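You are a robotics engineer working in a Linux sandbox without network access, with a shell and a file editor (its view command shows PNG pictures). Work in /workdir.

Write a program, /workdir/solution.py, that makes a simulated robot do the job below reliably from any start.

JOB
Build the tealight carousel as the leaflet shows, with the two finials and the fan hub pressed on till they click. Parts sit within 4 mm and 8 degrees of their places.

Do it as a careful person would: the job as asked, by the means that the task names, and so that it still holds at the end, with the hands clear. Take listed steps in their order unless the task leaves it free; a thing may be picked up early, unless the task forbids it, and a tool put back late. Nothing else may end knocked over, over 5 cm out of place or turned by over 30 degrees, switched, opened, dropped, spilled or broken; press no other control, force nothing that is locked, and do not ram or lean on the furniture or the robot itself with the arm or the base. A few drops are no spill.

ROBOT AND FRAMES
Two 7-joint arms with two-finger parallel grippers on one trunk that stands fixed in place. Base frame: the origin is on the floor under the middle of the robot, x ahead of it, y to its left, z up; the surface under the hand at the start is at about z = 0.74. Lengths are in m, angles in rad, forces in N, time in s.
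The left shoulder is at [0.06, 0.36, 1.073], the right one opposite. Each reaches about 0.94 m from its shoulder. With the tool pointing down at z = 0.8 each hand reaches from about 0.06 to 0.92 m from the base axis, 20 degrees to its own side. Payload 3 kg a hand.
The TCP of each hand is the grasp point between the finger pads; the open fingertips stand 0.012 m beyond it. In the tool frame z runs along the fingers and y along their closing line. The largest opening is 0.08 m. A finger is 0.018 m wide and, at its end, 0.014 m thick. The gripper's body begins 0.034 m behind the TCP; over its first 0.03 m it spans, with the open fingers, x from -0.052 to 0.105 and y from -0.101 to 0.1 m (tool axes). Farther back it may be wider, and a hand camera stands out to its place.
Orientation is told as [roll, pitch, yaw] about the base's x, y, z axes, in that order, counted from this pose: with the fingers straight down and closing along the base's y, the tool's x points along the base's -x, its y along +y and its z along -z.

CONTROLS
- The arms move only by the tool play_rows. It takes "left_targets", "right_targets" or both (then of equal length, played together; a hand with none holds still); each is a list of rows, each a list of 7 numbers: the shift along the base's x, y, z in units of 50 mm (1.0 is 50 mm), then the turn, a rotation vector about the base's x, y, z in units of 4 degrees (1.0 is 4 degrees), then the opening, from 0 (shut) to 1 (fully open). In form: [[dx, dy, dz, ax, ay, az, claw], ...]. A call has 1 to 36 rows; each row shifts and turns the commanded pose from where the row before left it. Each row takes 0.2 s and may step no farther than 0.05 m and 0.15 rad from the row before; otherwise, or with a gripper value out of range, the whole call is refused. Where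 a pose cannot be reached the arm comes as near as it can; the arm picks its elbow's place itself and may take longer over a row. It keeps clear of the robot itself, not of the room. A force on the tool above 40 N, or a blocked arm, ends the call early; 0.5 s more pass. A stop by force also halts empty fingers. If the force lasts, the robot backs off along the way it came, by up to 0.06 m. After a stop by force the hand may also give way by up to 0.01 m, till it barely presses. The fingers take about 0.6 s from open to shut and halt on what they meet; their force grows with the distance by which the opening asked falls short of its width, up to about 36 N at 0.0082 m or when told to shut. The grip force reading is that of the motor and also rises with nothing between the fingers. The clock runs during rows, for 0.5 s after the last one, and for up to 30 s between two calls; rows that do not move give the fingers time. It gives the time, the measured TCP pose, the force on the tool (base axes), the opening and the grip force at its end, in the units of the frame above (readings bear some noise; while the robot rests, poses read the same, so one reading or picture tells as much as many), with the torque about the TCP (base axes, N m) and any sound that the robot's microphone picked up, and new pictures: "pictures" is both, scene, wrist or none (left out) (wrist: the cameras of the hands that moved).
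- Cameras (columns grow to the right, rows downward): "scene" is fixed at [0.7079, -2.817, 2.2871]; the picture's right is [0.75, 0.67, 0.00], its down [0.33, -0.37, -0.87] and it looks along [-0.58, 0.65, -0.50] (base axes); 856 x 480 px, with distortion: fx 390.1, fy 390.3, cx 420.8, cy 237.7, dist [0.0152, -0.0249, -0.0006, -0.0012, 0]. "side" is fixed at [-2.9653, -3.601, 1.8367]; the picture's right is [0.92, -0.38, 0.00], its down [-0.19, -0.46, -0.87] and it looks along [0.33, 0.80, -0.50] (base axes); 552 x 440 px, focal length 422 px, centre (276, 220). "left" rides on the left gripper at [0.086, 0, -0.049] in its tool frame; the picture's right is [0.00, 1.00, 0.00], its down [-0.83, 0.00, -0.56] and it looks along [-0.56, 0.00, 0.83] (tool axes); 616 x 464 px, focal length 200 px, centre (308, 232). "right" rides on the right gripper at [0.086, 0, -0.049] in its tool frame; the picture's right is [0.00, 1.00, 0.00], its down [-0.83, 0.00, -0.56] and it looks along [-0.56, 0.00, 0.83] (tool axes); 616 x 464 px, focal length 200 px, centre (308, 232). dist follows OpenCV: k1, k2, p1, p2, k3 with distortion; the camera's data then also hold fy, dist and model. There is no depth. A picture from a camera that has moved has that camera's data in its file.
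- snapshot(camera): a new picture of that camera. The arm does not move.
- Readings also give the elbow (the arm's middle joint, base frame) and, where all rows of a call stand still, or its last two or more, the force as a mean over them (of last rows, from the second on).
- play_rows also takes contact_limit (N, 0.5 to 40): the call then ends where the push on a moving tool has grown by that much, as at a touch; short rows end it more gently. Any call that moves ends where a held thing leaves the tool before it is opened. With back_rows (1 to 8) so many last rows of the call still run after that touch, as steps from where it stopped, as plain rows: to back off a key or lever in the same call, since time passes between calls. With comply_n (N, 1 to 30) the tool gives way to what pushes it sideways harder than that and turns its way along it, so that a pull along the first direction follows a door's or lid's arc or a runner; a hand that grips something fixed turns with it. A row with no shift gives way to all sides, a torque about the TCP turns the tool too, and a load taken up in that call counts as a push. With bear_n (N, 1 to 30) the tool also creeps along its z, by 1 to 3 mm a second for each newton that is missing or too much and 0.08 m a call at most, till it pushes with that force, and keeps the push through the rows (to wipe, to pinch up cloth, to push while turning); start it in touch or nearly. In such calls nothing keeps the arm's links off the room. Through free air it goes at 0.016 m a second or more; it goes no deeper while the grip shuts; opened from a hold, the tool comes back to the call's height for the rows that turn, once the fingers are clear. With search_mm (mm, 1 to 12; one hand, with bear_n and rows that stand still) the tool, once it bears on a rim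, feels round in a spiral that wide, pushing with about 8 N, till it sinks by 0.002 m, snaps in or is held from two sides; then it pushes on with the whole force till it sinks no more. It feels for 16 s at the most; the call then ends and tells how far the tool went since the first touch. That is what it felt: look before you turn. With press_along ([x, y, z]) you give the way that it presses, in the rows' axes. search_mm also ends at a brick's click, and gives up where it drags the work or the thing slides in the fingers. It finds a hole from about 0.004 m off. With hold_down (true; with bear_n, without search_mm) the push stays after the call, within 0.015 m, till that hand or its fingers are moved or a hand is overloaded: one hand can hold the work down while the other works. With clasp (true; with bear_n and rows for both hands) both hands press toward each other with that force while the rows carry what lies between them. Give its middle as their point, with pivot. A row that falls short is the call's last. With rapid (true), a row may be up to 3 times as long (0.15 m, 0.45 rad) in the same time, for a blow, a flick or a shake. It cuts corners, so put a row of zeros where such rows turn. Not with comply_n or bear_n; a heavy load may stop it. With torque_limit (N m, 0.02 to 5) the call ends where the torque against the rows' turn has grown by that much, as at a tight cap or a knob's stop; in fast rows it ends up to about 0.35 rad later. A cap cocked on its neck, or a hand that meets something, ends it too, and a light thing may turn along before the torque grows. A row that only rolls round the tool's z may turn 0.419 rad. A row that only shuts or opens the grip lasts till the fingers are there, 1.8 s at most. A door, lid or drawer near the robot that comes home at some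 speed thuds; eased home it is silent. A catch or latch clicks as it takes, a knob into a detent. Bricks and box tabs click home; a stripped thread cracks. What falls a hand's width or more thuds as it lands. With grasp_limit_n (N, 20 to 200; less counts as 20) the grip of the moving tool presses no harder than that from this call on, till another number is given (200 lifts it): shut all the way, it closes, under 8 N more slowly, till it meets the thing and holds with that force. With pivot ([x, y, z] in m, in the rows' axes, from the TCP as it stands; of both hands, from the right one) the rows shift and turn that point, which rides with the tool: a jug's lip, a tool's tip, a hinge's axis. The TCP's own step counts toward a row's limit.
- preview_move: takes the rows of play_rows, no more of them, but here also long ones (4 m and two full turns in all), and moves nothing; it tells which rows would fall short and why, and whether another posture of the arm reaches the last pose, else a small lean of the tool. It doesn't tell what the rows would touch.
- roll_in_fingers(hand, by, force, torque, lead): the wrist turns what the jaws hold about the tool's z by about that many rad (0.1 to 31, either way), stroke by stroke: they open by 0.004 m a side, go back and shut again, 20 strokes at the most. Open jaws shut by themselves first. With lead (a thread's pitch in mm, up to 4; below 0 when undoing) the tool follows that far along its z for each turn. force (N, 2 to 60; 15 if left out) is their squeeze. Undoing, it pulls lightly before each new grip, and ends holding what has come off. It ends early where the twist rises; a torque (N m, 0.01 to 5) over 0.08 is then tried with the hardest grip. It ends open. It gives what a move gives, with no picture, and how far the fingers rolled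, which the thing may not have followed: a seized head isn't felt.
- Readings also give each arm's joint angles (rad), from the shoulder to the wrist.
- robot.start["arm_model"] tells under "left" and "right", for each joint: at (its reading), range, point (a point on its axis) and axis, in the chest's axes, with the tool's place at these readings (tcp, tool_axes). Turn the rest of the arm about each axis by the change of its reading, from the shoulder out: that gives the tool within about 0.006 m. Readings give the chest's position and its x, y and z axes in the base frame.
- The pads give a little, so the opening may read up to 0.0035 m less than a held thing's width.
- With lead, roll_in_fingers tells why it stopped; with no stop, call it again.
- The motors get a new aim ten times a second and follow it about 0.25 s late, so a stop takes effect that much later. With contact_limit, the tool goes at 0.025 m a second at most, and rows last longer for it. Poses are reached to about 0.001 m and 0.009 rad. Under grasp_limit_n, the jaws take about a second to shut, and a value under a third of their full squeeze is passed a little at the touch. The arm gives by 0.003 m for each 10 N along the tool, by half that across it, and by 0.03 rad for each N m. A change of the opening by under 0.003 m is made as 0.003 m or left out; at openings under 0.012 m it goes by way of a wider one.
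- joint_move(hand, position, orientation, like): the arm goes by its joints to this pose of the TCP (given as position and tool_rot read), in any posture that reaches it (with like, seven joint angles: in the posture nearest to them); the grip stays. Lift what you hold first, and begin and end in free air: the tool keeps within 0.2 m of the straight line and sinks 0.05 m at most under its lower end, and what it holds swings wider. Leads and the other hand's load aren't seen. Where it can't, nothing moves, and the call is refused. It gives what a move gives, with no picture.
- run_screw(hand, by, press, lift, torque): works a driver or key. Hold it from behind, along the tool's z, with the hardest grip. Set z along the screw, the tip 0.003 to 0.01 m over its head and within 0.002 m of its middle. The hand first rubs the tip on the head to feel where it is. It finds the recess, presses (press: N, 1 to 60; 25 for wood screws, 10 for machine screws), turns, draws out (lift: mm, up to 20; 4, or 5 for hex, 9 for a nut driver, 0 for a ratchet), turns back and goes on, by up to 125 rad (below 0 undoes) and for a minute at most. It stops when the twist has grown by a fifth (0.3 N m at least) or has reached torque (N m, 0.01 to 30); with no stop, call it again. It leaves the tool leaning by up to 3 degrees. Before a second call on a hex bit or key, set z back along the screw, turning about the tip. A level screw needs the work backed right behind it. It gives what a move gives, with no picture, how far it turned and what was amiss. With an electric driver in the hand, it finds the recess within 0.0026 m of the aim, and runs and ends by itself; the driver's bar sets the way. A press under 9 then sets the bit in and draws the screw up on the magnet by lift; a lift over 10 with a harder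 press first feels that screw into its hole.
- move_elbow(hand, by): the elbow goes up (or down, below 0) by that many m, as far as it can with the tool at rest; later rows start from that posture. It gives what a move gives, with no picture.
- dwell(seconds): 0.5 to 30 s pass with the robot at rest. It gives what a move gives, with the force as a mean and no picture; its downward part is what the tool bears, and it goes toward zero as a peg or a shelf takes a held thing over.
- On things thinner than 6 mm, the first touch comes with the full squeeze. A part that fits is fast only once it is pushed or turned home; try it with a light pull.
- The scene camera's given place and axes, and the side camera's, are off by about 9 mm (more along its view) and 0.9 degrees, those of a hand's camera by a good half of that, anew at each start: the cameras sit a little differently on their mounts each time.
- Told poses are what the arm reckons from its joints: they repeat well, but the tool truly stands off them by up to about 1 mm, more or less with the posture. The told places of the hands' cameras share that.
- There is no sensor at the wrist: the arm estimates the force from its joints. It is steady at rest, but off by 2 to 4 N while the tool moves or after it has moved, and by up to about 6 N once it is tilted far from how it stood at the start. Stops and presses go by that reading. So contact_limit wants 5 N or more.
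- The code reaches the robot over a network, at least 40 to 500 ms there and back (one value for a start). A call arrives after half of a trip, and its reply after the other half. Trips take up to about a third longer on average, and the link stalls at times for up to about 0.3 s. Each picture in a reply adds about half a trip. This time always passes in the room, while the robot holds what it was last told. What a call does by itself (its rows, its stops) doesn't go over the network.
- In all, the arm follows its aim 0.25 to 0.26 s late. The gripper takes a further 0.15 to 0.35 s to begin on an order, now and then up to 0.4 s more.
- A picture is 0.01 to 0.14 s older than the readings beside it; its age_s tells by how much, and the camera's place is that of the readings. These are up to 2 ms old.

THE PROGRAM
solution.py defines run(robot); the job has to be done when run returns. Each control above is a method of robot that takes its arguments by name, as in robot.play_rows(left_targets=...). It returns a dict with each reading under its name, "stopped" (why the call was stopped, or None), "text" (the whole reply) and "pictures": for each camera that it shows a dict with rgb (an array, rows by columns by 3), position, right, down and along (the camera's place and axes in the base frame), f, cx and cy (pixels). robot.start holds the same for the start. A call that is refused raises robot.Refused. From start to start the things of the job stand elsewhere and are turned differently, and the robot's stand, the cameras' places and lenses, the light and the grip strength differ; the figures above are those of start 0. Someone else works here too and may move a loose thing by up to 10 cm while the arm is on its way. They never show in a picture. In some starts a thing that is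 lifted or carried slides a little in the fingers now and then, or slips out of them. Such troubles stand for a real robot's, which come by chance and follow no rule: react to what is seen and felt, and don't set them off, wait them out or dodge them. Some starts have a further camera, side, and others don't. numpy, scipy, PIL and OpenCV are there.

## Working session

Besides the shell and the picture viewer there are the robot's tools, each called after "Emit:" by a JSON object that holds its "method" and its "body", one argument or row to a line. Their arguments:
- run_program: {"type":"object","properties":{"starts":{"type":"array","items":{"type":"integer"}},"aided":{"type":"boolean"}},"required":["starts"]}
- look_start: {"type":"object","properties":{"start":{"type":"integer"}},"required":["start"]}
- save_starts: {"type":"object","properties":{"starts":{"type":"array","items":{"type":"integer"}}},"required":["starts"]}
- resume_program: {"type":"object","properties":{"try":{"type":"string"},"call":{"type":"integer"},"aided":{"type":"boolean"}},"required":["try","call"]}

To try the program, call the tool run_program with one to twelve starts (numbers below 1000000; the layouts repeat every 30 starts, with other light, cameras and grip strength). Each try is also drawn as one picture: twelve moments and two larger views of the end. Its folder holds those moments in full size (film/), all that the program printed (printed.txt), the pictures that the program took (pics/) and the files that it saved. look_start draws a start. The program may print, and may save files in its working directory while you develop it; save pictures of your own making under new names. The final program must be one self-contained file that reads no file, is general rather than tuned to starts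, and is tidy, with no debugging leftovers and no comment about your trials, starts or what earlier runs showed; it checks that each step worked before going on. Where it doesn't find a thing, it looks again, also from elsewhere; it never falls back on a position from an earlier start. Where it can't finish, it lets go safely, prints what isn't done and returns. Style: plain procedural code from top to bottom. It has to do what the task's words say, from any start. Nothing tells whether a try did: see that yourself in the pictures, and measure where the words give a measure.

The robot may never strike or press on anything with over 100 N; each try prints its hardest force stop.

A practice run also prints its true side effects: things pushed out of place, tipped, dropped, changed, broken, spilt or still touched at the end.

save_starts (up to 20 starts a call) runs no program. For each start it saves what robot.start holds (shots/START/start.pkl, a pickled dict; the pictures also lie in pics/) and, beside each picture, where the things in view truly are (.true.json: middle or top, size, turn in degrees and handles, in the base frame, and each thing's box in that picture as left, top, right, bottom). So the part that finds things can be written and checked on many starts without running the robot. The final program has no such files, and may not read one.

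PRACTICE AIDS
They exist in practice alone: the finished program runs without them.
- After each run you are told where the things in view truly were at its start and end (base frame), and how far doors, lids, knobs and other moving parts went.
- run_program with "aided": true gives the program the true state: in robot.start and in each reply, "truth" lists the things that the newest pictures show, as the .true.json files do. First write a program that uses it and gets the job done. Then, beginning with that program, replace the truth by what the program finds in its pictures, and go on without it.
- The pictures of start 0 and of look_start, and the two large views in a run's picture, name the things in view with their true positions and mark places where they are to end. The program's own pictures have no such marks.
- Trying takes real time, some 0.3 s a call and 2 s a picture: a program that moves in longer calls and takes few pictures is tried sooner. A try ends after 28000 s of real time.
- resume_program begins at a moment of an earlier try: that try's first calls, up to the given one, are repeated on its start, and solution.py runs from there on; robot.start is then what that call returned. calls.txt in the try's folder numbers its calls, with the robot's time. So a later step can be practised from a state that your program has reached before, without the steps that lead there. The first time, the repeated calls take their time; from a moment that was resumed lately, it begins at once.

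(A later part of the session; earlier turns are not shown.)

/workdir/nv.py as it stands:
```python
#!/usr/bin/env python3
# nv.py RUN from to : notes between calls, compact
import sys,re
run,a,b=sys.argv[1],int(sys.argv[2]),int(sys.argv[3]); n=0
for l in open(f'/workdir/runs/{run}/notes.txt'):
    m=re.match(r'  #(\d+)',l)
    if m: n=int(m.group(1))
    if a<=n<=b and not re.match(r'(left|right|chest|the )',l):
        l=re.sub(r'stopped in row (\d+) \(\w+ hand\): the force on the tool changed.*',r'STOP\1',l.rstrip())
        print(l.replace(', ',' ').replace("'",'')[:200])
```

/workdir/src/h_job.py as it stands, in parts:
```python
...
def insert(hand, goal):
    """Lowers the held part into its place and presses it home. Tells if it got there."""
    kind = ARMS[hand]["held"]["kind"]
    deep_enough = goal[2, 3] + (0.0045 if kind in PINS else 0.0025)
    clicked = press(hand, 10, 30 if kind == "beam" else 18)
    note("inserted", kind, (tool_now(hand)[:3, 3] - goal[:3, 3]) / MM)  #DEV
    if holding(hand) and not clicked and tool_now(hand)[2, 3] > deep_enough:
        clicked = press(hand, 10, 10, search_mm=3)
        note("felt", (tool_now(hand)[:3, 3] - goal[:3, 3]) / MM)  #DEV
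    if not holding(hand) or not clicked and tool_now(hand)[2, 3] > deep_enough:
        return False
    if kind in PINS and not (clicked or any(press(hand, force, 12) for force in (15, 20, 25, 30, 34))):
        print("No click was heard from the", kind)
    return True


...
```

Emit:
{"method": "run_program", "body": {
  "starts": [120,121,122,123,124,125,126,127,128,129,130,131]
}}

```text
start 120: the program ran to its end; ended at 473 s after 251 calls; force stops 0; side effects: none; picture: runs/025_start120/film.png
truly, at the start (base frame, m): carousel base middle [0.631, -0.041, 0.75], turned -84.0 degrees; carousel turntable middle [0.72, -0.365, 0.817], turned -90.0 degrees; green wooden tree middle [0.598, -0.479, 0.768], turned 2.0 degrees; green wooden tree middle [0.603, -0.353, 0.778], turned -90.0 degrees; green wooden tree middle [0.603, -0.406, 0.778], turned -90.0 degrees; turned pillar middle [0.75, -0.207, 0.808], turned -90.0 degrees; turned pillar middle [0.75, -0.263, 0.808], turned -90.0 degrees; cross beam middle [0.645, 0.204, 0.772], turned 1.0 degrees; fan vane middle [0.523, 0.297, 0.775], turned 91.0 degrees; fan vane middle [0.571, 0.298, 0.775], turned 91.0 degrees; fan vane middle [0.619, 0.299, 0.775], turned 91.0 degrees; fan vane middle [0.667, 0.3, 0.775], turned 91.0 degrees; fan vane middle [0.715, 0.301, 0.775], turned 91.0 degrees; fan vane middle [0.763, 0.302, 0.775], turned 91.0 degrees; cream tealight middle [0.521, 0.137, 0.766], turned -14.0 degrees; cream tealight middle [0.583, 0.136, 0.766], turned 160.0 degrees
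truly, at the end (base frame, m): carousel base middle [0.632, -0.041, 0.75], turned -84.0 degrees; carousel turntable middle [0.72, -0.365, 0.817], turned -90.0 degrees; green wooden tree middle [0.598, -0.479, 0.768], turned 2.0 degrees; green wooden tree middle [0.603, -0.353, 0.778], turned -90.0 degrees; green wooden tree middle [0.603, -0.406, 0.778], turned -90.0 degrees; turned pillar middle [0.75, -0.207, 0.808], turned -90.0 degrees; turned pillar middle [0.75, -0.263, 0.808], turned -90.0 degrees; cross beam middle [0.645, 0.204, 0.772], turned 1.0 degrees; fan vane middle [0.523, 0.297, 0.775], turned 91.0 degrees; fan vane middle [0.571, 0.298, 0.775], turned 91.0 degrees; fan vane middle [0.619, 0.299, 0.775], turned 91.0 degrees; fan vane middle [0.667, 0.3, 0.775], turned 91.0 degrees; fan vane middle [0.715, 0.301, 0.775], turned 91.0 degrees; fan vane middle [0.763, 0.302, 0.775], turned 91.0 degrees; cream tealight middle [0.581, -0.093, 0.761], turned -37.0 degrees; cream tealight middle [0.684, 0.012, 0.761], turned 167.0 degrees
will drop ['beam', 'turntable', 'tealight', 'hub']
dropped tealight at call 81 [0.601 0.034 0.817] 0.0
setback tealight at call 84 
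setback tealight at call 196 shunt
Not done: tealight, turntable, tree, pillar, beam, finial, hub, vane

start 121: the program ran to its end; ended at 904 s after 507 calls; force stops 0; side effects: none; picture: runs/025_start121/film.png
truly, at the start (base frame, m): carousel base middle [0.694, 0.152, 0.75], turned -89.0 degrees; carousel turntable middle [0.72, -0.165, 0.817], turned -90.0 degrees; green wooden tree middle [0.603, -0.1, 0.778], turned -90.0 degrees; green wooden tree middle [0.603, -0.153, 0.778], turned -90.0 degrees; green wooden tree middle [0.553, -0.267, 0.768], turned -49.0 degrees; turned pillar middle [0.75, -0.007, 0.808], turned -90.0 degrees; turned pillar middle [0.75, -0.063, 0.808], turned -90.0 degrees; cross beam middle [0.638, 0.383, 0.772], turned 0.0 degrees; fan vane middle [0.518, 0.479, 0.775], turned 90.0 degrees; fan vane middle [0.566, 0.479, 0.775], turned 90.0 degrees; fan vane middle [0.614, 0.479, 0.775], turned 90.0 degrees; fan vane middle [0.662, 0.479, 0.775], turned 90.0 degrees; fan vane middle [0.71, 0.479, 0.775], turned 90.0 degrees; fan vane middle [0.758, 0.479, 0.775], turned 90.0 degrees; cream tealight middle [0.495, 0.353, 0.766], turned -175.0 degrees; cream tealight middle [0.607, 0.275, 0.759], turned 0.0 degrees
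truly, at the end (base frame, m): carousel base middle [0.695, 0.152, 0.75], turned -89.0 degrees; carousel turntable middle [0.694, 0.152, 0.819], turned -93.0 degrees; green wooden tree middle [0.711, 0.177, 0.794], turned 104.0 degrees; green wooden tree middle [0.709, 0.124, 0.794], turned -3.0 degrees; green wooden tree middle [0.664, 0.153, 0.794], turned 40.0 degrees; turned pillar middle [0.696, 0.072, 0.81], turned -90.0 degrees; turned pillar middle [0.693, 0.231, 0.81], turned -87.0 degrees; cross beam middle [0.683, 0.266, 0.77], turned -39.0 degrees; fan vane middle [0.518, 0.479, 0.775], turned 90.0 degrees; fan vane middle [0.566, 0.479, 0.775], turned 90.0 degrees; fan vane middle [0.614, 0.479, 0.775], turned 90.0 degrees; fan vane middle [0.662, 0.479, 0.775], turned 90.0 degrees; fan vane middle [0.71, 0.479, 0.775], turned 90.0 degrees; fan vane middle [0.758, 0.479, 0.775], turned 90.0 degrees; cream tealight middle [0.639, 0.103, 0.761], turned 158.0 degrees; cream tealight middle [0.753, 0.105, 0.761], turned 93.0 degrees
will drop ['turntable', 'beam', 'hub', 'tealight']
dropped tealight at call 81 [0.818 0.434 0.816] 0.0
setback tealight at call 84 
setback tealight at call 196 shunt
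dropped turntable at call 251 [ 0.719 -0.165  1.004] 0.0
setback turntable at call 254 
dropped beam at call 447 [0.697 0.226 0.936] 0.0
setback beam at call 450 
Not done: beam, finial, hub, vane

start 122: the program ran to its end; ended at 564 s after 307 calls; force stops 0; side effects: none; picture: runs/025_start122/film.png
truly, at the start (base frame, m): carousel base middle [0.514, 0.026, 0.75], turned -90.0 degrees; carousel turntable middle [0.57, -0.315, 0.817], turned -90.0 degrees; green wooden tree middle [0.453, -0.25, 0.778], turned -90.0 degrees; green wooden tree middle [0.503, -0.423, 0.768], turned -179.0 degrees; green wooden tree middle [0.42, -0.429, 0.768], turned -170.0 degrees; turned pillar middle [0.6, -0.157, 0.808], turned -90.0 degrees; turned pillar middle [0.6, -0.213, 0.808], turned -90.0 degrees; cross beam middle [0.488, 0.233, 0.772], turned 0.0 degrees; fan vane middle [0.368, 0.329, 0.775], turned 90.0 degrees; fan vane middle [0.416, 0.329, 0.775], turned 90.0 degrees; fan vane middle [0.464, 0.329, 0.775], turned 90.0 degrees; fan vane middle [0.512, 0.329, 0.775], turned 90.0 degrees; fan vane middle [0.56, 0.329, 0.775], turned 90.0 degrees; fan vane middle [0.608, 0.329, 0.775], turned 90.0 degrees; cream tealight middle [0.345, 0.217, 0.766], turned -169.0 degrees; cream tealight middle [0.453, 0.172, 0.766], turned -90.0 degrees
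truly, at the end (base frame, m): carousel base middle [0.516, 0.025, 0.75], turned -91.0 degrees; carousel turntable middle [0.612, 0.016, 0.778], turned 33.0 degrees; green wooden tree middle [0.453, -0.25, 0.778], turned -90.0 degrees; green wooden tree middle [0.503, -0.423, 0.768], turned -179.0 degrees; green wooden tree middle [0.42, -0.429, 0.768], turned -170.0 degrees; turned pillar middle [0.6, -0.157, 0.808], turned -90.0 degrees; turned pillar middle [0.6, -0.213, 0.808], turned -90.0 degrees; cross beam middle [0.488, 0.233, 0.772], turned 0.0 degrees; fan vane middle [0.368, 0.329, 0.775], turned 90.0 degrees; fan vane middle [0.416, 0.329, 0.775], turned 90.0 degrees; fan vane middle [0.464, 0.329, 0.775], turned 90.0 degrees; fan vane middle [0.512, 0.329, 0.775], turned 90.0 degrees; fan vane middle [0.56, 0.329, 0.775], turned 90.0 degrees; fan vane middle [0.608, 0.329, 0.775], turned 90.0 degrees; cream tealight middle [0.46, 0.074, 0.761], turned -171.0 degrees; cream tealight middle [0.573, -0.024, 0.761], turned -102.0 degrees
will drop ['hub', 'turntable', 'tealight', 'beam']
dropped tealight at call 81 [0.501 0.137 0.836] 0.0
setback tealight at call 84 
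setback tealight at call 193 
dropped turntable at call 248 [ 0.523 -0.086  1.015] 0.0
setback turntable at call 251 
Not done: turntable, tree, pillar, beam, finial, hub, vane

start 123: the program ran to its end; ended at 1781 s after 924 calls; force stops 0; side effects: none; picture: runs/025_start123/film.png
truly, at the start (base frame, m): carousel base middle [0.623, -0.007, 0.75], turned -88.0 degrees; carousel turntable middle [0.681, -0.32, 0.817], turned -91.0 degrees; green wooden tree middle [0.565, -0.253, 0.778], turned -91.0 degrees; green wooden tree middle [0.542, -0.405, 0.768], turned -138.0 degrees; green wooden tree middle [0.618, -0.429, 0.768], turned -25.0 degrees; turned pillar middle [0.714, -0.162, 0.808], turned -91.0 degrees; turned pillar middle [0.713, -0.218, 0.808], turned -91.0 degrees; cross beam middle [0.588, 0.233, 0.772], turned 0.0 degrees; fan vane middle [0.468, 0.329, 0.775], turned 90.0 degrees; fan vane middle [0.516, 0.329, 0.775], turned 90.0 degrees; fan vane middle [0.564, 0.329, 0.775], turned 90.0 degrees; fan vane middle [0.612, 0.329, 0.775], turned 90.0 degrees; fan vane middle [0.66, 0.329, 0.775], turned 90.0 degrees; fan vane middle [0.708, 0.329, 0.775], turned 90.0 degrees; cream tealight middle [0.44, 0.16, 0.766], turned 93.0 degrees; cream tealight middle [0.447, 0.231, 0.766], turned 49.0 degrees
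truly, at the end (base frame, m): carousel base middle [0.62, -0.003, 0.75], turned -86.0 degrees; carousel turntable middle [0.62, -0.003, 0.819], turned 34.0 degrees; green wooden tree middle [0.637, -0.029, 0.794], turned -179.0 degrees; green wooden tree middle [0.634, 0.024, 0.794], turned -134.0 degrees; green wooden tree middle [0.589, -0.005, 0.794], turned 83.0 degrees; turned pillar middle [0.625, -0.083, 0.81], turned -73.0 degrees; turned pillar middle [0.615, 0.077, 0.81], turned -87.0 degrees; cross beam middle [0.62, -0.003, 0.861], turned -86.0 degrees; fan vane middle [0.623, -0.07, 0.909], turned -87.0 degrees; fan vane middle [0.679, -0.034, 0.909], turned -27.0 degrees; fan vane middle [0.563, -0.039, 0.909], turned -147.0 degrees; fan vane middle [0.56, 0.028, 0.909], turned 153.0 degrees; fan vane middle [0.616, 0.064, 0.909], turned 93.0 degrees; fan vane middle [0.676, 0.033, 0.909], turned 33.0 degrees; cream tealight middle [0.567, -0.054, 0.761], turned 85.0 degrees; cream tealight middle [0.674, 0.048, 0.761], turned 48.0 degrees
will drop ['turntable', 'tealight', 'beam', 'hub']
dropped tealight at call 81 [0.614 0.012 0.816] 0.0
setback tealight at call 84 
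setback tealight at call 213 
setback tealight at call 299 shunt
dropped turntable at call 355 [ 0.622 -0.051  1.015] 0.0
setback turntable at call 358 
dropped beam at call 550 [0.624 0.108 0.936] 0.0
setback beam at call 553 
drag beam at call 574 [0.    0.015 0.   ]
dropped hub at call 691 [ 0.608 -0.085  0.95 ] 0.0
setback hub at call 694 
The carousel is built.

start 124: the program ran to its end; ended at 1243 s after 687 calls; force stops 0; side effects: none; picture: runs/025_start124/film.png
truly, at the start (base frame, m): carousel base middle [0.648, -0.02, 0.75], turned -87.0 degrees; carousel turntable middle [0.679, -0.366, 0.817], turned -91.0 degrees; green wooden tree middle [0.563, -0.3, 0.778], turned -91.0 degrees; green wooden tree middle [0.562, -0.353, 0.778], turned -91.0 degrees; green wooden tree middle [0.562, -0.406, 0.778], turned -91.0 degrees; turned pillar middle [0.711, -0.208, 0.808], turned -91.0 degrees; turned pillar middle [0.71, -0.264, 0.808], turned -91.0 degrees; cross beam middle [0.588, 0.195, 0.772], turned 1.0 degrees; fan vane middle [0.465, 0.288, 0.775], turned 92.0 degrees; fan vane middle [0.514, 0.289, 0.775], turned 92.0 degrees; fan vane middle [0.561, 0.29, 0.775], turned 92.0 degrees; fan vane middle [0.609, 0.291, 0.775], turned 91.0 degrees; fan vane middle [0.657, 0.293, 0.775], turned 91.0 degrees; fan vane middle [0.705, 0.294, 0.775], turned 91.0 degrees; cream tealight middle [0.42, 0.147, 0.759], turned 90.0 degrees; cream tealight middle [0.555, 0.133, 0.766], turned -89.0 degrees
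truly, at the end (base frame, m): carousel base middle [0.647, -0.021, 0.75], turned -87.0 degrees; carousel turntable middle [0.647, -0.021, 0.819], turned -90.0 degrees; green wooden tree middle [0.662, -0.047, 0.794], turned -164.0 degrees; green wooden tree middle [0.616, -0.021, 0.794], turned 37.0 degrees; green wooden tree middle [0.662, 0.006, 0.794], turned -43.0 degrees; turned pillar middle [0.651, -0.101, 0.81], turned -88.0 degrees; turned pillar middle [0.643, 0.059, 0.81], turned -88.0 degrees; cross beam middle [0.647, -0.021, 0.861], turned -87.0 degrees; fan vane middle [0.466, 0.288, 0.775], turned 91.0 degrees; fan vane middle [0.514, 0.289, 0.775], turned 91.0 degrees; fan vane middle [0.562, 0.29, 0.775], turned 91.0 degrees; fan vane middle [0.609, 0.291, 0.775], turned 91.0 degrees; fan vane middle [0.657, 0.293, 0.775], turned 91.0 degrees; fan vane middle [0.705, 0.294, 0.775], turned 91.0 degrees; cream tealight middle [0.706, -0.065, 0.761], turned 44.0 degrees; cream tealight middle [0.588, 0.024, 0.761], turned -85.0 degrees
will drop ['turntable', 'beam', 'hub', 'tealight']
dropped tealight at call 81 [0.754 0.193 0.831] 0.0
setback tealight at call 84 
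setback tealight at call 199 shunt
dropped turntable at call 253 [ 0.677 -0.332  1.017] 0.0
setback turntable at call 256 
setback turntable at call 285 
dropped beam at call 476 [0.606 0.153 0.939] 0.0
setback beam at call 479 
dropped hub at call 592 [0.631 0.001 0.95 ] 0.0
setback hub at call 595 
setback hub at call 632 shunt
The robot refused a move: 34 is not a number from 1 to 30
Not done: hub, vane

start 125: the program ran to its end; ended at 1135 s after 608 calls; force stops 0; side effects: none; picture: runs/025_start125/film.png
truly, at the start (base frame, m): carousel base middle [0.527, 0.151, 0.75], turned -85.0 degrees; carousel turntable middle [0.579, -0.17, 0.817], turned -91.0 degrees; green wooden tree middle [0.464, -0.103, 0.778], turned -91.0 degrees; green wooden tree middle [0.548, -0.275, 0.768], turned -88.0 degrees; green wooden tree middle [0.461, -0.209, 0.778], turned -91.0 degrees; turned pillar middle [0.612, -0.013, 0.808], turned -91.0 degrees; turned pillar middle [0.611, -0.069, 0.808], turned -91.0 degrees; cross beam middle [0.488, 0.383, 0.772], turned 0.0 degrees; fan vane middle [0.368, 0.479, 0.775], turned 90.0 degrees; fan vane middle [0.416, 0.479, 0.775], turned 90.0 degrees; fan vane middle [0.464, 0.479, 0.775], turned 90.0 degrees; fan vane middle [0.512, 0.479, 0.775], turned 90.0 degrees; fan vane middle [0.56, 0.479, 0.775], turned 90.0 degrees; fan vane middle [0.608, 0.479, 0.775], turned 90.0 degrees; cream tealight middle [0.32, 0.326, 0.759], turned -88.0 degrees; cream tealight middle [0.453, 0.322, 0.766], turned -90.0 degrees
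truly, at the end (base frame, m): carousel base middle [0.527, 0.15, 0.75], turned -85.0 degrees; carousel turntable middle [0.527, 0.15, 0.819], turned -84.0 degrees; green wooden tree middle [0.54, 0.178, 0.794], turned 52.0 degrees; green wooden tree middle [0.545, 0.125, 0.794], turned -174.0 degrees; green wooden tree middle [0.496, 0.147, 0.794], turned 4.0 degrees; turned pillar middle [0.521, 0.23, 0.81], turned -70.0 degrees; turned pillar middle [0.534, 0.07, 0.81], turned -72.0 degrees; cross beam middle [0.528, 0.251, 0.771], turned -41.0 degrees; fan vane middle [0.368, 0.479, 0.775], turned 90.0 degrees; fan vane middle [0.416, 0.479, 0.775], turned 90.0 degrees; fan vane middle [0.464, 0.479, 0.775], turned 90.0 degrees; fan vane middle [0.512, 0.479, 0.775], turned 90.0 degrees; fan vane middle [0.56, 0.479, 0.775], turned 90.0 degrees; fan vane middle [0.608, 0.479, 0.775], turned 90.0 degrees; cream tealight middle [0.58, 0.201, 0.761], turned -129.0 degrees; cream tealight middle [0.467, 0.192, 0.761], turned -122.0 degrees
will drop ['hub', 'turntable', 'beam', 'tealight']
setback tealight at call 75 
dropped tealight at call 101 [0.577 0.163 0.866] 0.0
setback tealight at call 104 
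setback tealight at call 189 shunt
setback tealight at call 254 shunt
setback tealight at call 290 shunt
dropped turntable at call 346 [ 0.579 -0.168  1.016] 0.0
setback turntable at call 349 
dropped beam at call 549 [0.544 0.211 0.94 ] 0.0
setback beam at call 552 
Not done: beam, finial, hub, vane

start 126: the program ran to its end; ended at 2233 s after 1002 calls; force stops 0; side effects: none; picture: runs/025_start126/film.png
truly, at the start (base frame, m): carousel base middle [0.519, 0.015, 0.75], turned -91.0 degrees; carousel turntable middle [0.57, -0.315, 0.817], turned -90.0 degrees; green wooden tree middle [0.453, -0.25, 0.778], turned -90.0 degrees; green wooden tree middle [0.453, -0.303, 0.778], turned -90.0 degrees; green wooden tree middle [0.508, -0.424, 0.768], turned 147.0 degrees; turned pillar middle [0.6, -0.157, 0.808], turned -90.0 degrees; turned pillar middle [0.6, -0.213, 0.808], turned -90.0 degrees; cross beam middle [0.493, 0.246, 0.772], turned -1.0 degrees; fan vane middle [0.375, 0.344, 0.775], turned 89.0 degrees; fan vane middle [0.423, 0.343, 0.775], turned 89.0 degrees; fan vane middle [0.471, 0.342, 0.775], turned 89.0 degrees; fan vane middle [0.519, 0.342, 0.775], turned 89.0 degrees; fan vane middle [0.567, 0.341, 0.775], turned 89.0 degrees; fan vane middle [0.615, 0.34, 0.775], turned 89.0 degrees; cream tealight middle [0.367, 0.181, 0.766], turned 24.0 degrees; cream tealight middle [0.45, 0.139, 0.759], turned 0.0 degrees
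truly, at the end (base frame, m): carousel base middle [0.519, 0.014, 0.75], turned -91.0 degrees; carousel turntable middle [0.57, -0.315, 0.817], turned -90.0 degrees; green wooden tree middle [0.453, -0.25, 0.778], turned -90.0 degrees; green wooden tree middle [0.453, -0.303, 0.778], turned -90.0 degrees; green wooden tree middle [0.508, -0.424, 0.768], turned 147.0 degrees; turned pillar middle [0.6, -0.157, 0.808], turned -90.0 degrees; turned pillar middle [0.6, -0.213, 0.808], turned -90.0 degrees; cross beam middle [0.493, 0.246, 0.772], turned -1.0 degrees; fan vane middle [0.375, 0.344, 0.775], turned 89.0 degrees; fan vane middle [0.423, 0.343, 0.775], turned 89.0 degrees; fan vane middle [0.471, 0.342, 0.775], turned 89.0 degrees; fan vane middle [0.519, 0.342, 0.775], turned 89.0 degrees; fan vane middle [0.567, 0.341, 0.775], turned 89.0 degrees; fan vane middle [0.615, 0.34, 0.775], turned 89.0 degrees; cream tealight middle [0.664, 0.039, 0.748], turned 178.0 degrees; cream tealight middle [0.463, 0.062, 0.761], turned -4.0 degrees
will drop ['beam', 'turntable', 'tealight', 'hub']
setback tealight at call 75 
dropped tealight at call 101 [0.625 0.032 0.835] 0.0
setback tealight at call 104 
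setback tealight at call 336 shunt
Not done: tealight, turntable, tree, pillar, beam, finial, hub, vane

start 127: the program ran to its end; ended at 1652 s after 831 calls; force stops 0; side effects: none; picture: runs/025_start127/film.png
truly, at the start (base frame, m): carousel base middle [0.537, 0.119, 0.75], turned -93.0 degrees; carousel turntable middle [0.62, -0.215, 0.817], turned -90.0 degrees; green wooden tree middle [0.503, -0.15, 0.778], turned -90.0 degrees; green wooden tree middle [0.503, -0.203, 0.778], turned -90.0 degrees; green wooden tree middle [0.438, -0.307, 0.768], turned 45.0 degrees; turned pillar middle [0.65, -0.057, 0.808], turned -90.0 degrees; turned pillar middle [0.65, -0.113, 0.808], turned -90.0 degrees; cross beam middle [0.547, 0.362, 0.772], turned 6.0 degrees; fan vane middle [0.418, 0.445, 0.775], turned 96.0 degrees; fan vane middle [0.466, 0.45, 0.775], turned 96.0 degrees; fan vane middle [0.513, 0.455, 0.775], turned 96.0 degrees; fan vane middle [0.561, 0.46, 0.775], turned 96.0 degrees; fan vane middle [0.609, 0.465, 0.775], turned 96.0 degrees; fan vane middle [0.657, 0.469, 0.775], turned 96.0 degrees; cream tealight middle [0.457, 0.272, 0.766], turned 113.0 degrees; cream tealight middle [0.518, 0.298, 0.766], turned -84.0 degrees
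truly, at the end (base frame, m): carousel base middle [0.54, 0.12, 0.75], turned -96.0 degrees; carousel turntable middle [0.541, 0.12, 0.819], turned -96.0 degrees; green wooden tree middle [0.559, 0.145, 0.794], turned 101.0 degrees; green wooden tree middle [0.553, 0.091, 0.794], turned -7.0 degrees; green wooden tree middle [0.51, 0.123, 0.794], turned 114.0 degrees; turned pillar middle [0.532, 0.04, 0.81], turned -91.0 degrees; turned pillar middle [0.548, 0.199, 0.81], turned -49.0 degrees; cross beam middle [0.54, 0.119, 0.861], turned -96.0 degrees; fan vane middle [0.596, 0.082, 0.909], turned -35.0 degrees; fan vane middle [0.48, 0.091, 0.909], turned -155.0 degrees; fan vane middle [0.546, 0.186, 0.909], turned 85.0 degrees; fan vane middle [0.486, 0.157, 0.909], turned 145.0 degrees; fan vane middle [0.601, 0.148, 0.909], turned 25.0 degrees; fan vane middle [0.536, 0.053, 0.909], turned -95.0 degrees; cream tealight middle [0.48, 0.077, 0.761], turned 92.0 degrees; cream tealight middle [0.593, 0.067, 0.761], turned -93.0 degrees
will drop ['hub', 'tealight', 'turntable', 'beam']
dropped tealight at call 81 [0.523 0.107 0.816] 0.0
setback tealight at call 84 
setback tealight at call 197 shunt
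dropped turntable at call 252 [ 0.568 -0.022  1.014] 0.0
setback turntable at call 255 
dropped beam at call 459 [0.546 0.362 0.898] 0.0
setback beam at call 462 
setback hub at call 567 
dropped hub at call 596 [ 0.532 -0.004  0.955] 0.0
setback hub at call 599 
The carousel is built.

start 128: the program ran to its end; ended at 1456 s after 836 calls; force stops 0; side effects: none; picture: runs/025_start128/film.png
truly, at the start (base frame, m): carousel base middle [0.652, 0.105, 0.75], turned -89.0 degrees; carousel turntable middle [0.67, -0.215, 0.817], turned -90.0 degrees; green wooden tree middle [0.506, -0.302, 0.768], turned -93.0 degrees; green wooden tree middle [0.553, -0.203, 0.778], turned -90.0 degrees; green wooden tree middle [0.55, -0.326, 0.768], turned -147.0 degrees; turned pillar middle [0.7, -0.057, 0.808], turned -90.0 degrees; turned pillar middle [0.7, -0.113, 0.808], turned -90.0 degrees; cross beam middle [0.591, 0.349, 0.772], turned 1.0 degrees; fan vane middle [0.469, 0.442, 0.775], turned 91.0 degrees; fan vane middle [0.518, 0.443, 0.775], turned 91.0 degrees; fan vane middle [0.566, 0.444, 0.775], turned 91.0 degrees; fan vane middle [0.614, 0.445, 0.775], turned 91.0 degrees; fan vane middle [0.662, 0.446, 0.775], turned 91.0 degrees; fan vane middle [0.709, 0.447, 0.775], turned 91.0 degrees; cream tealight middle [0.461, 0.276, 0.766], turned 36.0 degrees; cream tealight middle [0.558, 0.287, 0.766], turned -89.0 degrees
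truly, at the end (base frame, m): carousel base middle [0.653, 0.105, 0.75], turned -90.0 degrees; carousel turntable middle [0.653, 0.105, 0.819], turned -93.0 degrees; green wooden tree middle [0.623, 0.107, 0.794], turned -35.0 degrees; green wooden tree middle [0.671, 0.131, 0.794], turned 120.0 degrees; green wooden tree middle [0.667, 0.078, 0.794], turned 132.0 degrees; turned pillar middle [0.653, 0.185, 0.81], turned -90.0 degrees; turned pillar middle [0.654, 0.025, 0.81], turned -75.0 degrees; cross beam middle [0.653, 0.105, 0.861], turned 91.0 degrees; fan vane middle [0.654, 0.038, 0.909], turned -90.0 degrees; fan vane middle [0.712, 0.071, 0.908], turned -30.0 degrees; fan vane middle [0.596, 0.138, 0.909], turned 150.0 degrees; fan vane middle [0.596, 0.072, 0.909], turned -150.0 degrees; fan vane middle [0.654, 0.172, 0.909], turned 90.0 degrees; fan vane middle [0.712, 0.138, 0.908], turned 30.0 degrees; cream tealight middle [0.596, 0.151, 0.761], turned 37.0 degrees; cream tealight middle [0.71, 0.153, 0.761], turned -89.0 degrees
will drop ['turntable', 'hub', 'tealight', 'beam']
dropped tealight at call 81 [0.698 0.151 0.816] 0.0
setback tealight at call 84 
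dropped turntable at call 220 [0.641 0.02  1.015] 0.0
setback turntable at call 223 
dropped beam at call 427 [0.645 0.207 0.937] 0.0
setback beam at call 430 
drag beam at call 451 [0.    0.015 0.   ]
setback hub at call 575 
dropped hub at call 604 [ 0.489 -0.078  0.82 ] 0.0
setback hub at call 607 shunt
The carousel is built.

start 129: the program ran to its end; ended at 1388 s after 804 calls; force stops 0; side effects: none; picture: runs/025_start129/film.png
truly, at the start (base frame, m): carousel base middle [0.529, 0.051, 0.75], turned -94.0 degrees; carousel turntable middle [0.62, -0.265, 0.817], turned -90.0 degrees; green wooden tree middle [0.503, -0.2, 0.778], turned -90.0 degrees; green wooden tree middle [0.476, -0.354, 0.768], turned 41.0 degrees; green wooden tree middle [0.503, -0.306, 0.778], turned -90.0 degrees; turned pillar middle [0.65, -0.107, 0.808], turned -90.0 degrees; turned pillar middle [0.65, -0.163, 0.808], turned -90.0 degrees; cross beam middle [0.538, 0.283, 0.772], turned 0.0 degrees; fan vane middle [0.418, 0.379, 0.775], turned 90.0 degrees; fan vane middle [0.466, 0.379, 0.775], turned 90.0 degrees; fan vane middle [0.514, 0.379, 0.775], turned 90.0 degrees; fan vane middle [0.562, 0.379, 0.775], turned 90.0 degrees; fan vane middle [0.61, 0.379, 0.775], turned 90.0 degrees; fan vane middle [0.658, 0.379, 0.775], turned 90.0 degrees; cream tealight middle [0.44, 0.208, 0.766], turned 104.0 degrees; cream tealight middle [0.515, 0.186, 0.759], turned -7.0 degrees
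truly, at the end (base frame, m): carousel base middle [0.531, 0.053, 0.75], turned -98.0 degrees; carousel turntable middle [0.531, 0.052, 0.819], turned -99.0 degrees; green wooden tree middle [0.542, 0.024, 0.794], turned 171.0 degrees; green wooden tree middle [0.5, 0.057, 0.794], turned -87.0 degrees; green wooden tree middle [0.55, 0.077, 0.794], turned -53.0 degrees; turned pillar middle [0.542, 0.132, 0.81], turned -52.0 degrees; turned pillar middle [0.52, -0.026, 0.81], turned -68.0 degrees; cross beam middle [0.531, 0.053, 0.861], turned -98.0 degrees; fan vane middle [0.584, 0.011, 0.908], turned -38.0 degrees; fan vane middle [0.478, 0.093, 0.909], turned 142.0 degrees; fan vane middle [0.593, 0.078, 0.909], turned 22.0 degrees; fan vane middle [0.54, 0.118, 0.909], turned 82.0 degrees; fan vane middle [0.47, 0.026, 0.909], turned -158.0 degrees; fan vane middle [0.522, -0.014, 0.909], turned -98.0 degrees; cream tealight middle [0.48, 0.107, 0.761], turned 83.0 degrees; cream tealight middle [0.594, 0.092, 0.761], turned 24.0 degrees
will drop ['beam', 'turntable', 'tealight', 'hub']
dropped tealight at call 81 [0.638 0.    0.866] 0.0
setback tealight at call 84 
setback tealight at call 203 shunt
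dropped turntable at call 259 [ 0.62  -0.264  0.966] 0.0
setback turntable at call 262 
dropped beam at call 454 [0.537 0.283 0.937] 0.0
setback beam at call 457 
dropped hub at call 571 [ 0.557 -0.126  0.95 ] 0.0
setback hub at call 574 
The carousel is built.

start 130: the program ran to its end; ended at 1010 s after 568 calls; force stops 0; side effects: none; picture: runs/025_start130/film.png
truly, at the start (base frame, m): carousel base middle [0.428, 0.109, 0.75], turned -81.0 degrees; carousel turntable middle [0.52, -0.215, 0.817], turned -90.0 degrees; green wooden tree middle [0.339, -0.319, 0.768], turned 128.0 degrees; green wooden tree middle [0.403, -0.203, 0.778], turned -90.0 degrees; green wooden tree middle [0.403, -0.256, 0.778], turned -90.0 degrees; turned pillar middle [0.55, -0.057, 0.808], turned -90.0 degrees; turned pillar middle [0.55, -0.113, 0.808], turned -90.0 degrees; cross beam middle [0.437, 0.335, 0.772], turned 0.0 degrees; fan vane middle [0.316, 0.43, 0.775], turned 90.0 degrees; fan vane middle [0.364, 0.43, 0.775], turned 90.0 degrees; fan vane middle [0.412, 0.431, 0.775], turned 90.0 degrees; fan vane middle [0.46, 0.431, 0.775], turned 90.0 degrees; fan vane middle [0.508, 0.431, 0.775], turned 90.0 degrees; fan vane middle [0.556, 0.431, 0.775], turned 90.0 degrees; cream tealight middle [0.402, 0.274, 0.766], turned -90.0 degrees; cream tealight middle [0.472, 0.274, 0.766], turned -90.0 degrees
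truly, at the end (base frame, m): carousel base middle [0.429, 0.109, 0.75], turned -81.0 degrees; carousel turntable middle [0.428, 0.109, 0.819], turned -83.0 degrees; green wooden tree middle [0.44, 0.138, 0.794], turned 168.0 degrees; green wooden tree middle [0.447, 0.084, 0.794], turned -8.0 degrees; green wooden tree middle [0.398, 0.106, 0.794], turned 10.0 degrees; turned pillar middle [0.416, 0.188, 0.81], turned -35.0 degrees; turned pillar middle [0.441, 0.03, 0.81], turned -81.0 degrees; cross beam middle [0.466, 0.225, 0.758], turned -19.0 degrees; fan vane middle [0.316, 0.43, 0.775], turned 90.0 degrees; fan vane middle [0.364, 0.43, 0.775], turned 90.0 degrees; fan vane middle [0.412, 0.431, 0.775], turned 90.0 degrees; fan vane middle [0.46, 0.431, 0.775], turned 90.0 degrees; fan vane middle [0.508, 0.431, 0.775], turned 90.0 degrees; fan vane middle [0.556, 0.431, 0.775], turned 90.0 degrees; cream tealight middle [0.365, 0.148, 0.761], turned 76.0 degrees; cream tealight middle [0.492, 0.07, 0.761], turned -113.0 degrees
will drop ['beam', 'tealight', 'turntable', 'hub']
dropped tealight at call 82 [0.539 0.038 0.816] 0.0
setback tealight at call 85 
setback tealight at call 198 shunt
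setback tealight at call 233 shunt
dropped turntable at call 295 [0.424 0.062 0.999] 0.0
setback turntable at call 298 
dropped beam at call 508 [0.464 0.171 0.936] 0.0
setback beam at call 511 
Not done: beam, finial, hub, vane

start 131: the program ran to its end; ended at 1031 s after 530 calls; force stops 0; side effects: none; picture: runs/025_start131/film.png
truly, at the start (base frame, m): carousel base middle [0.665, 0.087, 0.75], turned -90.0 degrees; carousel turntable middle [0.73, -0.229, 0.817], turned -91.0 degrees; green wooden tree middle [0.614, -0.163, 0.778], turned -91.0 degrees; green wooden tree middle [0.613, -0.216, 0.778], turned -91.0 degrees; green wooden tree middle [0.613, -0.269, 0.778], turned -91.0 degrees; turned pillar middle [0.762, -0.071, 0.808], turned -91.0 degrees; turned pillar middle [0.762, -0.127, 0.808], turned -91.0 degrees; cross beam middle [0.647, 0.342, 0.772], turned 3.0 degrees; fan vane middle [0.521, 0.431, 0.775], turned 93.0 degrees; fan vane middle [0.569, 0.434, 0.775], turned 93.0 degrees; fan vane middle [0.617, 0.437, 0.775], turned 93.0 degrees; fan vane middle [0.665, 0.439, 0.775], turned 93.0 degrees; fan vane middle [0.713, 0.442, 0.775], turned 93.0 degrees; fan vane middle [0.761, 0.445, 0.775], turned 93.0 degrees; cream tealight middle [0.504, 0.234, 0.758], turned 103.0 degrees; cream tealight middle [0.626, 0.259, 0.766], turned -71.0 degrees
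truly, at the end (base frame, m): carousel base middle [0.669, 0.088, 0.75], turned -92.0 degrees; carousel turntable middle [0.669, 0.088, 0.819], turned -95.0 degrees; green wooden tree middle [0.687, 0.113, 0.794], turned 115.0 degrees; green wooden tree middle [0.682, 0.06, 0.794], turned 173.0 degrees; green wooden tree middle [0.638, 0.09, 0.794], turned -3.0 degrees; turned pillar middle [0.666, 0.008, 0.81], turned -93.0 degrees; turned pillar middle [0.672, 0.168, 0.81], turned -80.0 degrees; cross beam middle [0.721, 0.211, 0.757], turned -46.0 degrees; fan vane middle [0.521, 0.431, 0.775], turned 93.0 degrees; fan vane middle [0.569, 0.434, 0.775], turned 93.0 degrees; fan vane middle [0.617, 0.437, 0.775], turned 93.0 degrees; fan vane middle [0.665, 0.439, 0.775], turned 93.0 degrees; fan vane middle [0.713, 0.442, 0.775], turned 93.0 degrees; fan vane middle [0.761, 0.445, 0.775], turned 93.0 degrees; cream tealight middle [0.728, 0.134, 0.761], turned 118.0 degrees; cream tealight middle [0.611, 0.042, 0.761], turned -89.0 degrees
will drop ['hub', 'beam', 'turntable', 'tealight']
dropped tealight at call 81 [0.709 0.231 0.816] 0.0
setback tealight at call 84 
setback tealight at call 196 shunt
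dropped turntable at call 252 [0.68  0.038 1.006] 0.0
setback turntable at call 255 
dropped beam at call 457 [0.69  0.144 0.937] 0.0
setback beam at call 460 
Not done: beam, finial, hub, vane
```

```bash
cd /workdir && sed -i 's/(15, 20, 25, 30, 34)/(15, 20, 25, 30, 30)/' src/h_job.py; for s in 120 126; do echo == $s; grep -v "shown\|  #\|^inspect\|^over\|^inserted\|locate base" runs/025_start$s/notes.txt | awk '/SAY dropped/{p=1} p' | cut -c1-190 | sed "s/{'hub.*'tealight'/{/" | head -70; done
```

```text
== 120
SAY dropped tealight at call 81 [0.601, 0.034, 0.817] 0.0
SAY setback tealight at call 84 
  cand tealight False [-44.5635, 167.8542, 13.3174] 0 score 0.77 good 0.89 low 18.3 True
searched [0.6013, 0.0337, 0.8107] 4 {: 4}
CHECKPOINT 96 tealight real 152
choose tealight roll 0 inf
choose tealight roll 0 1.02 left [0.681, 0.145, 0.781, -60.0, 0.0, 0.0] [0.57, 0.001, 0.775, -83.727, 0.0, 0.0] tilt 0
locate tealight 2 0.81 [0.1, 0.1, 1.1, 0.0, 0.0, 0.0] [0.6811, 0.145, 0.7602] tilt 0.0
locate tealight 1 0.62 [1.6, -1.7, -0.7, 0.0, 0.0, -0.0] [0.5716, 0.0003, 0.7531] tilt 0.0
CHECKPOINT 123 tealight real 187
choose tealight roll 0 inf
choose tealight roll 0 1.28 right [0.521, 0.138, 0.781, 90.0, 0.0, 0.0] [0.58, -0.094, 0.775, 66.192, 0.0, 0.0] tilt 0
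locate tealight 2 0.76 [0.4, -1.0, 0.2, 0.0, 0.0, 0.0] [0.5211, 0.1367, 0.7594] tilt 0.0
locate tealight 1 0.6 [1.0, 0.7, 0.2, 0.0, 0.0, 0.0] [0.58, -0.0935, 0.7529] tilt 0.0
CHECKPOINT 153 tealight real 220
choose tealight roll 0 inf
choose tealight roll 0 1.58 left [0.587, 0.128, 0.781, -75.0, 0.0, 0.0] [0.683, 0.014, 0.774, -69.051, 0.0, 0.0] tilt 0
locate tealight 2 0.73 [0.1, 0.3, 0.1, 0.0, 0.0, 0.0] [0.5871, 0.128, 0.7593] tilt 0.0
locate tealight 1 0.75 [0.2, 0.9, 3.1, 0.0, 0.0, -0.0] [0.6843, 0.0145, 0.7572] tilt 0.0
CHECKPOINT 182 tealight real 247
choose tealight roll 0 inf
choose tealight roll 0 3.81 left [0.837, 0.21, 0.76, -90.0, -8.0, 0.0] [0.632, -0.04, 0.78, -60.0, -8.0, -0.0] tilt 0
locate tealight 2 0.85 [0.2, -0.8, 0.4, 0.0, 0.0, 0.0] [0.8376, 0.2083, 0.742] tilt 0.0
SAY setback tealight at call 196 shunt
  cand tealight False [278.0173, 258.0136, -3.4918] 0 score 0.95 good 0.88 low 1.7 True
searched [0.8373, 0.2076, 0.757] 4 {: 4}
CHECKPOINT 208 tealight real 267
choose tealight roll 0 inf
choose tealight roll 0 inf
choose tealight roll 11 inf
choose tealight roll 11 inf
choose tealight roll -11 inf
choose tealight roll -11 inf
choose tealight roll 24 inf
choose tealight roll 24 inf
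choose tealight roll -24 inf
choose tealight roll -24 inf
choose tealight roll 0 inf
choose tealight roll 0 inf
choose tealight roll 0 inf
choose tealight roll 0 inf
choose tealight roll 0 inf
choose tealight roll 0 inf
choose tealight roll 0 inf
choose tealight roll 0 inf
choose tealight roll 0 inf
choose tealight roll 0 inf
choose tealight roll 0 inf
choose tealight roll 0 inf
choose tealight roll 0 inf
choose tealight roll 0 inf
choose tealight roll 0 inf
choose tealight roll 0 inf
choose tealight roll 0 4.58 left [0.892, 0.246, 0.763, -45.0, -22.0, -0.0] [0.631, -0.037, 0.782, -80.0, -22.0, -0.0] tilt 0
  cand tealight False [278.2846, 257.7005, -3.6421] 0 score 0.95 good 0.88 low 1.6 True
searched [0.9101, 0.2177, 0.7576] 4 {: 4}
CHECKPOINT 221 tealight real 288
choose tealight roll 0 inf
choose tealight roll 0 inf
choose tealight roll 11 inf
choose tealight roll 11 inf
choose tealight roll -11 inf
choose tealight roll -11 inf
choose tealight roll 24 inf
choose tealight roll 24 inf
choose tealight roll -24 inf
choose tealight roll -24 inf
choose tealight roll 0 inf
choose tealight roll 0 inf
choose tealight roll 0 inf
== 126
SAY dropped tealight at call 101 [0.625, 0.032, 0.835] 0.0
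SAY setback tealight at call 104 
searched [0.6252, 0.0319, 0.829] 4 {: 3}
searched [0.5986, 0.0142, 0.7593] 4 {: 3}
searched [0.5986, 0.2342, 0.7593] 4 {: 3}
searched [0.5986, -0.2058, 0.7593] 4 {: 3}
searched [0.3786, 0.0142, 0.7593] 4 {: 3}
  cand tealight True [22.6716, 275.6113, 21.8602] 91 score 0.47 good 0.35 low 23.6 False
  cand tealight True [-16.7262, 278.6799, -3.5707] 71 score 0.40 good 0.50 low -5.8 False
  cand tealight True [-72.7796, 284.1077, 17.6848] 73 score 0.40 good 0.53 low 15.8 False
  cand tealight True [-72.6593, 283.5051, 26.1654] 63 score 0.41 good 0.46 low 23.1 False
  cand tealight True [39.997, 277.799, -3.5922] 75 score 0.36 good 0.45 low -5.1 False
  cand tealight True [-24.9668, 284.547, 25.8381] 68 score 0.38 good 0.41 low 23.2 False
searched [0.3786, 0.2342, 0.7593] 4 {: 3}
searched [0.3786, -0.2058, 0.7593] 4 {: 3}
searched [0.5986, 0.4542, 0.7593] 4 {: 3}
searched [0.5986, -0.4258, 0.7593] 4 {: 3}
  cand tealight True [36.9741, 284.0062, 14.1386] 130 score 0.41 good 0.32 low 20.0 False
  cand tealight True [24.6404, 288.5448, 22.2605] 25 score 0.39 good 0.38 low 20.8 False
  cand tealight True [29.5677, 381.3467, 15.7606] 58 score 0.37 good 0.39 low 12.3 False
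  cand tealight True [26.7282, 276.3832, 11.6203] 23 score 0.38 good 0.37 low 10.4 False
  cand tealight True [26.835, 392.3086, 20.3562] 24 score 0.37 good 0.32 low 19.2 True
searched [0.3786, 0.4542, 0.7593] 4 {: 3}
searched [0.3786, -0.4258, 0.7593] 4 {: 3}
CHECKPOINT 259 tealight real 415
choose tealight roll 0 1.08 left [0.556, 0.177, 0.78, -60.0, 0.0, 0.0] [0.577, 0.061, 0.774, -75.969, 0.0, 0.0] tilt 0
locate tealight 2 0.79 [-0.1, 0.6, -0.2, 0.0, 0.0, 0.0] [0.5556, 0.1775, 0.7578] tilt 0.0
locate tealight 1 0.64 [0.8, -1.5, -0.2, 0.0, 0.0, -0.0] [0.5773, 0.0602, 0.752] tilt 0.0
CHECKPOINT 289 tealight real 445
choose tealight roll 0 1.19 left [0.71, 0.361, 0.762, -45.0, 0.0, 0.0] [0.46, -0.033, 0.774, -90.956, 0.0, 0.0] tilt 0
locate tealight 2 0.78 [-0.5, 0.3, -0.1, 0.0, 0.0, 0.0] [0.7092, 0.3616, 0.7407] tilt 0.0
locate tealight 1 0.65 [0.8, 0.5, 2.2, 0.0, 0.0, 0.0] [0.4612, -0.0321, 0.7545] tilt 0.0
CHECKPOINT 317 tealight real 469
choose tealight roll 0 inf
choose tealight roll 0 2.67 left [0.45, 0.132, 0.762, -89.65, 29.871, 0.0] [0.519, 0.012, 0.784, -89.65, -15.0, 0.0] tilt 45
locate tealight 2 0.86 [-0.0, 0.5, 0.7, 0.9, 1.2, 0.3] [0.4494, 0.1466, 0.7597] tilt 90.7
SAY setback tealight at call 336 shunt
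  cand tealight False [1.0602, 11.0889, 16.0018] 0 score 0.95 good 0.71 low 21.0 True
  cand tealight True [122.6305, 30.1212, 10.3309] 112 score 0.37 good 0.47 low 13.3 False
searched [0.5184, 0.0085, 0.7838] 4 {: 3}
searched [0.5987, 0.0146, 0.7593] 4 {: 3}
searched [0.3787, 0.0146, 0.7593] 4 {: 3}
searched [0.5987, -0.2054, 0.7593] 4 {: 3}
searched [0.5987, 0.2346, 0.7593] 4 {: 3}
searched [0.3787, -0.2054, 0.7593] 4 {: 3}
searched [0.3787, 0.2346, 0.7593] 4 {: 3}
searched [0.5987, -0.4254, 0.7593] 4 {: 3}
  cand tealight True [70.6472, 277.7357, 6.8603] 41 score 0.43 good 0.35 low 3.5 False
searched [0.5987, 0.4546, 0.7593] 4 {: 3}
searched [0.3787, -0.4254, 0.7593] 4 {: 3}
  cand tealight True [24.0766, 289.4012, 24.1712] 26 score 0.41 good 0.37 low 22.7 False
  cand tealight True [38.7594, 288.0266, 21.8242] 115 score 0.39 good 0.36 low 25.0 False
  cand tealight True [26.7234, 275.7829, 10.3301] 26 score 0.37 good 0.39 low 8.4 False
searched [0.3787, 0.4546, 0.7593] 4 {: 3}
CHECKPOINT 494 tealight real 692
choose tealight roll 0 0.97 left [0.519, 0.026, 0.782, -75.0, 0.0, 0.0] [0.462, 0.064, 0.774, -76.061, 0.0, 0.0] tilt 0
locate tealight 2 0.76 [0.1, 0.2, 0.7, 0.0, 0.0, 0.0] [0.5192, 0.0259, 0.761] tilt 0.0
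CHECKPOINT 522 tealight real 718
  cand tealight True [122.1543, 28.4104, 10.0666] 111 score 0.43 good 0.41 low 14.1 False
  cand tealight True [141.0349, 24.9511, -14.5264] 147 score 0.37 good 0.64 low -3.5 False
searched [0.5191, 0.0124, 0.7604] 4 {: 3}
searched [0.5993, 0.014, 0.7604] 4 {: 3}
searched [0.3793, 0.014, 0.7604] 4 {: 3}
searched [0.5993, -0.206, 0.7604] 4 {: 3}
searched [0.5993, 0.234, 0.7604] 4 {: 3}
searched [0.3793, -0.206, 0.7604] 4 {: 3}
searched [0.3793, 0.234, 0.7604] 4 {: 3}
searched [0.5993, -0.426, 0.7604] 4 {: 3}
  cand tealight True [70.5568, 276.7906, 12.3488] 32 score 0.40 good 0.40 low 11.0 False
searched [0.5993, 0.454, 0.7604] 4 {: 3}
```

```bash
cd /workdir && ./nv.py 025_start120 182 197 | cut -c1-200; cat rs.py | head -30; python3 rs.py 025_start126 116 1.0
```

```text
  #182 p l 2  t=327.6 [0.684 0.0135 0.8056] [0.3 -0.3 -68.9] F [0.7 0.3 -1.7] w 0.0502 0.1    PIC45
   shown 154 0.46
locate tealight 1 0.75 [0.2 0.9 3.1 0.0 0.0 -0.0] [0.6843 0.0145 0.7572] tilt 0.0
   shown 157 0.75
CHECKPOINT 182 tealight real 247
choose tealight roll 0 inf
choose tealight roll 0 3.81 left [0.837 0.21 0.76 -90.0 -8.0 0.0] [0.632 -0.04 0.78 -60.0 -8.0 -0.0] tilt 0
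  #186 p l 16  t=333.7 [0.8352 0.1549 0.9399] [0.1 -8.1 -90.1] F [-0.5 -0.8 -1.3] w 0.0502 0.2
  #187 p l 2  t=334.8 [0.8348 0.1544 0.9395] [0.1 -8.1 -90.1] F [-0.4 -0.8 -1.1] w 0.0502 0.0    PIC46
  #189 p l 6  t=336.9 [0.8373 0.2096 0.92] [0.1 -8.1 -90.1] F [-0.3 -0.8 -1.1] w 0.0502 0.1
  #190 p l 2  t=338.0 [0.8373 0.2093 0.92] [0.1 -8.1 -90.1] F [-0.3 -0.5 -1.3] w 0.0502 0.0    PIC47
locate tealight 2 0.85 [0.2 -0.8 0.4 0.0 0.0 0.0] [0.8376 0.2083 0.742] tilt 0.0
   shown 205 0.85
   shown 93 0.78
  #192 p l 11  t=341.1 [0.8376 0.2096 0.7915] [0.1 -8.1 -90.1] F [-0.5 -1.2 -0.4] w 0.0502 0.0
  #193 p l 7 {contact_limit: 7} t=343.1 [0.8373 0.2094 0.7607] [0.1 -8.1 -90.1] F [0.2 0.2 -0.3] w 0.0502 0.1
  #194 p l 2  t=344.6 [0.8373 0.2093 0.7607] [0.1 -8.1 -90.1] F [0.3 0.2 -0.4] w 0.0 27.3
  #195 p l 2  t=346.2 [0.8373 0.2093 0.7607] [0.1 -8.1 -90.1] F [0.1 0.2 -0.6] w 0.0497 0.1
  #196 p l 6  t=348.1 [0.8374 0.2096 0.7953] [0.1 -8.1 -90.1] F [0.7 -1.5 -1.7] w 0.0497 0.0
SAY setback tealight at call 196 shunt
#!/usr/bin/env python3
# rs.py RUN call : the search views nearest to a call, with all known things outlined
from rv import *
run,call=sys.argv[1],int(sys.argv[2]); st,rs=load(run); sc=float(sys.argv[3]) if len(sys.argv)>3 else 1.2
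sh=min((s for s in st['shots'] if s['tag'] in('search','survey') and s['views']),key=lambda s:abs(s['call']-call))
views,_=setup(sh,rs); ims=[]
for v in views:
    im=np.clip(v['rgb'][...,::-1]*(170/255/v['white'].mean()),0,255).astype('u1'); im=cv2.resize(im,None,fx=sc,fy=sc,interpolation=cv2.INTER_CUBIC)
    for t in STATE['things']:
        if t['kind'] in KIT and np.abs(project(v,middle_of(t))-v['centre']).max()<330:
            for o in outlines(v,PARTS[t['kind']],t['pose']):
                for u in o[2]: cv2.circle(im,tuple(((u+.5)*sc-.5).round().astype(int).clip(-9,9999).tolist()),0,(0,255,255) if t['host'] else (255,0,255),-1)
    h,w=im.shape[:2]; ims.append(im[::-1,::-1][int(h*.28):,int(w*.1):int(w*.9)].copy())
print(sh['call']); mont(ims,'v/r.png',2)
116
```

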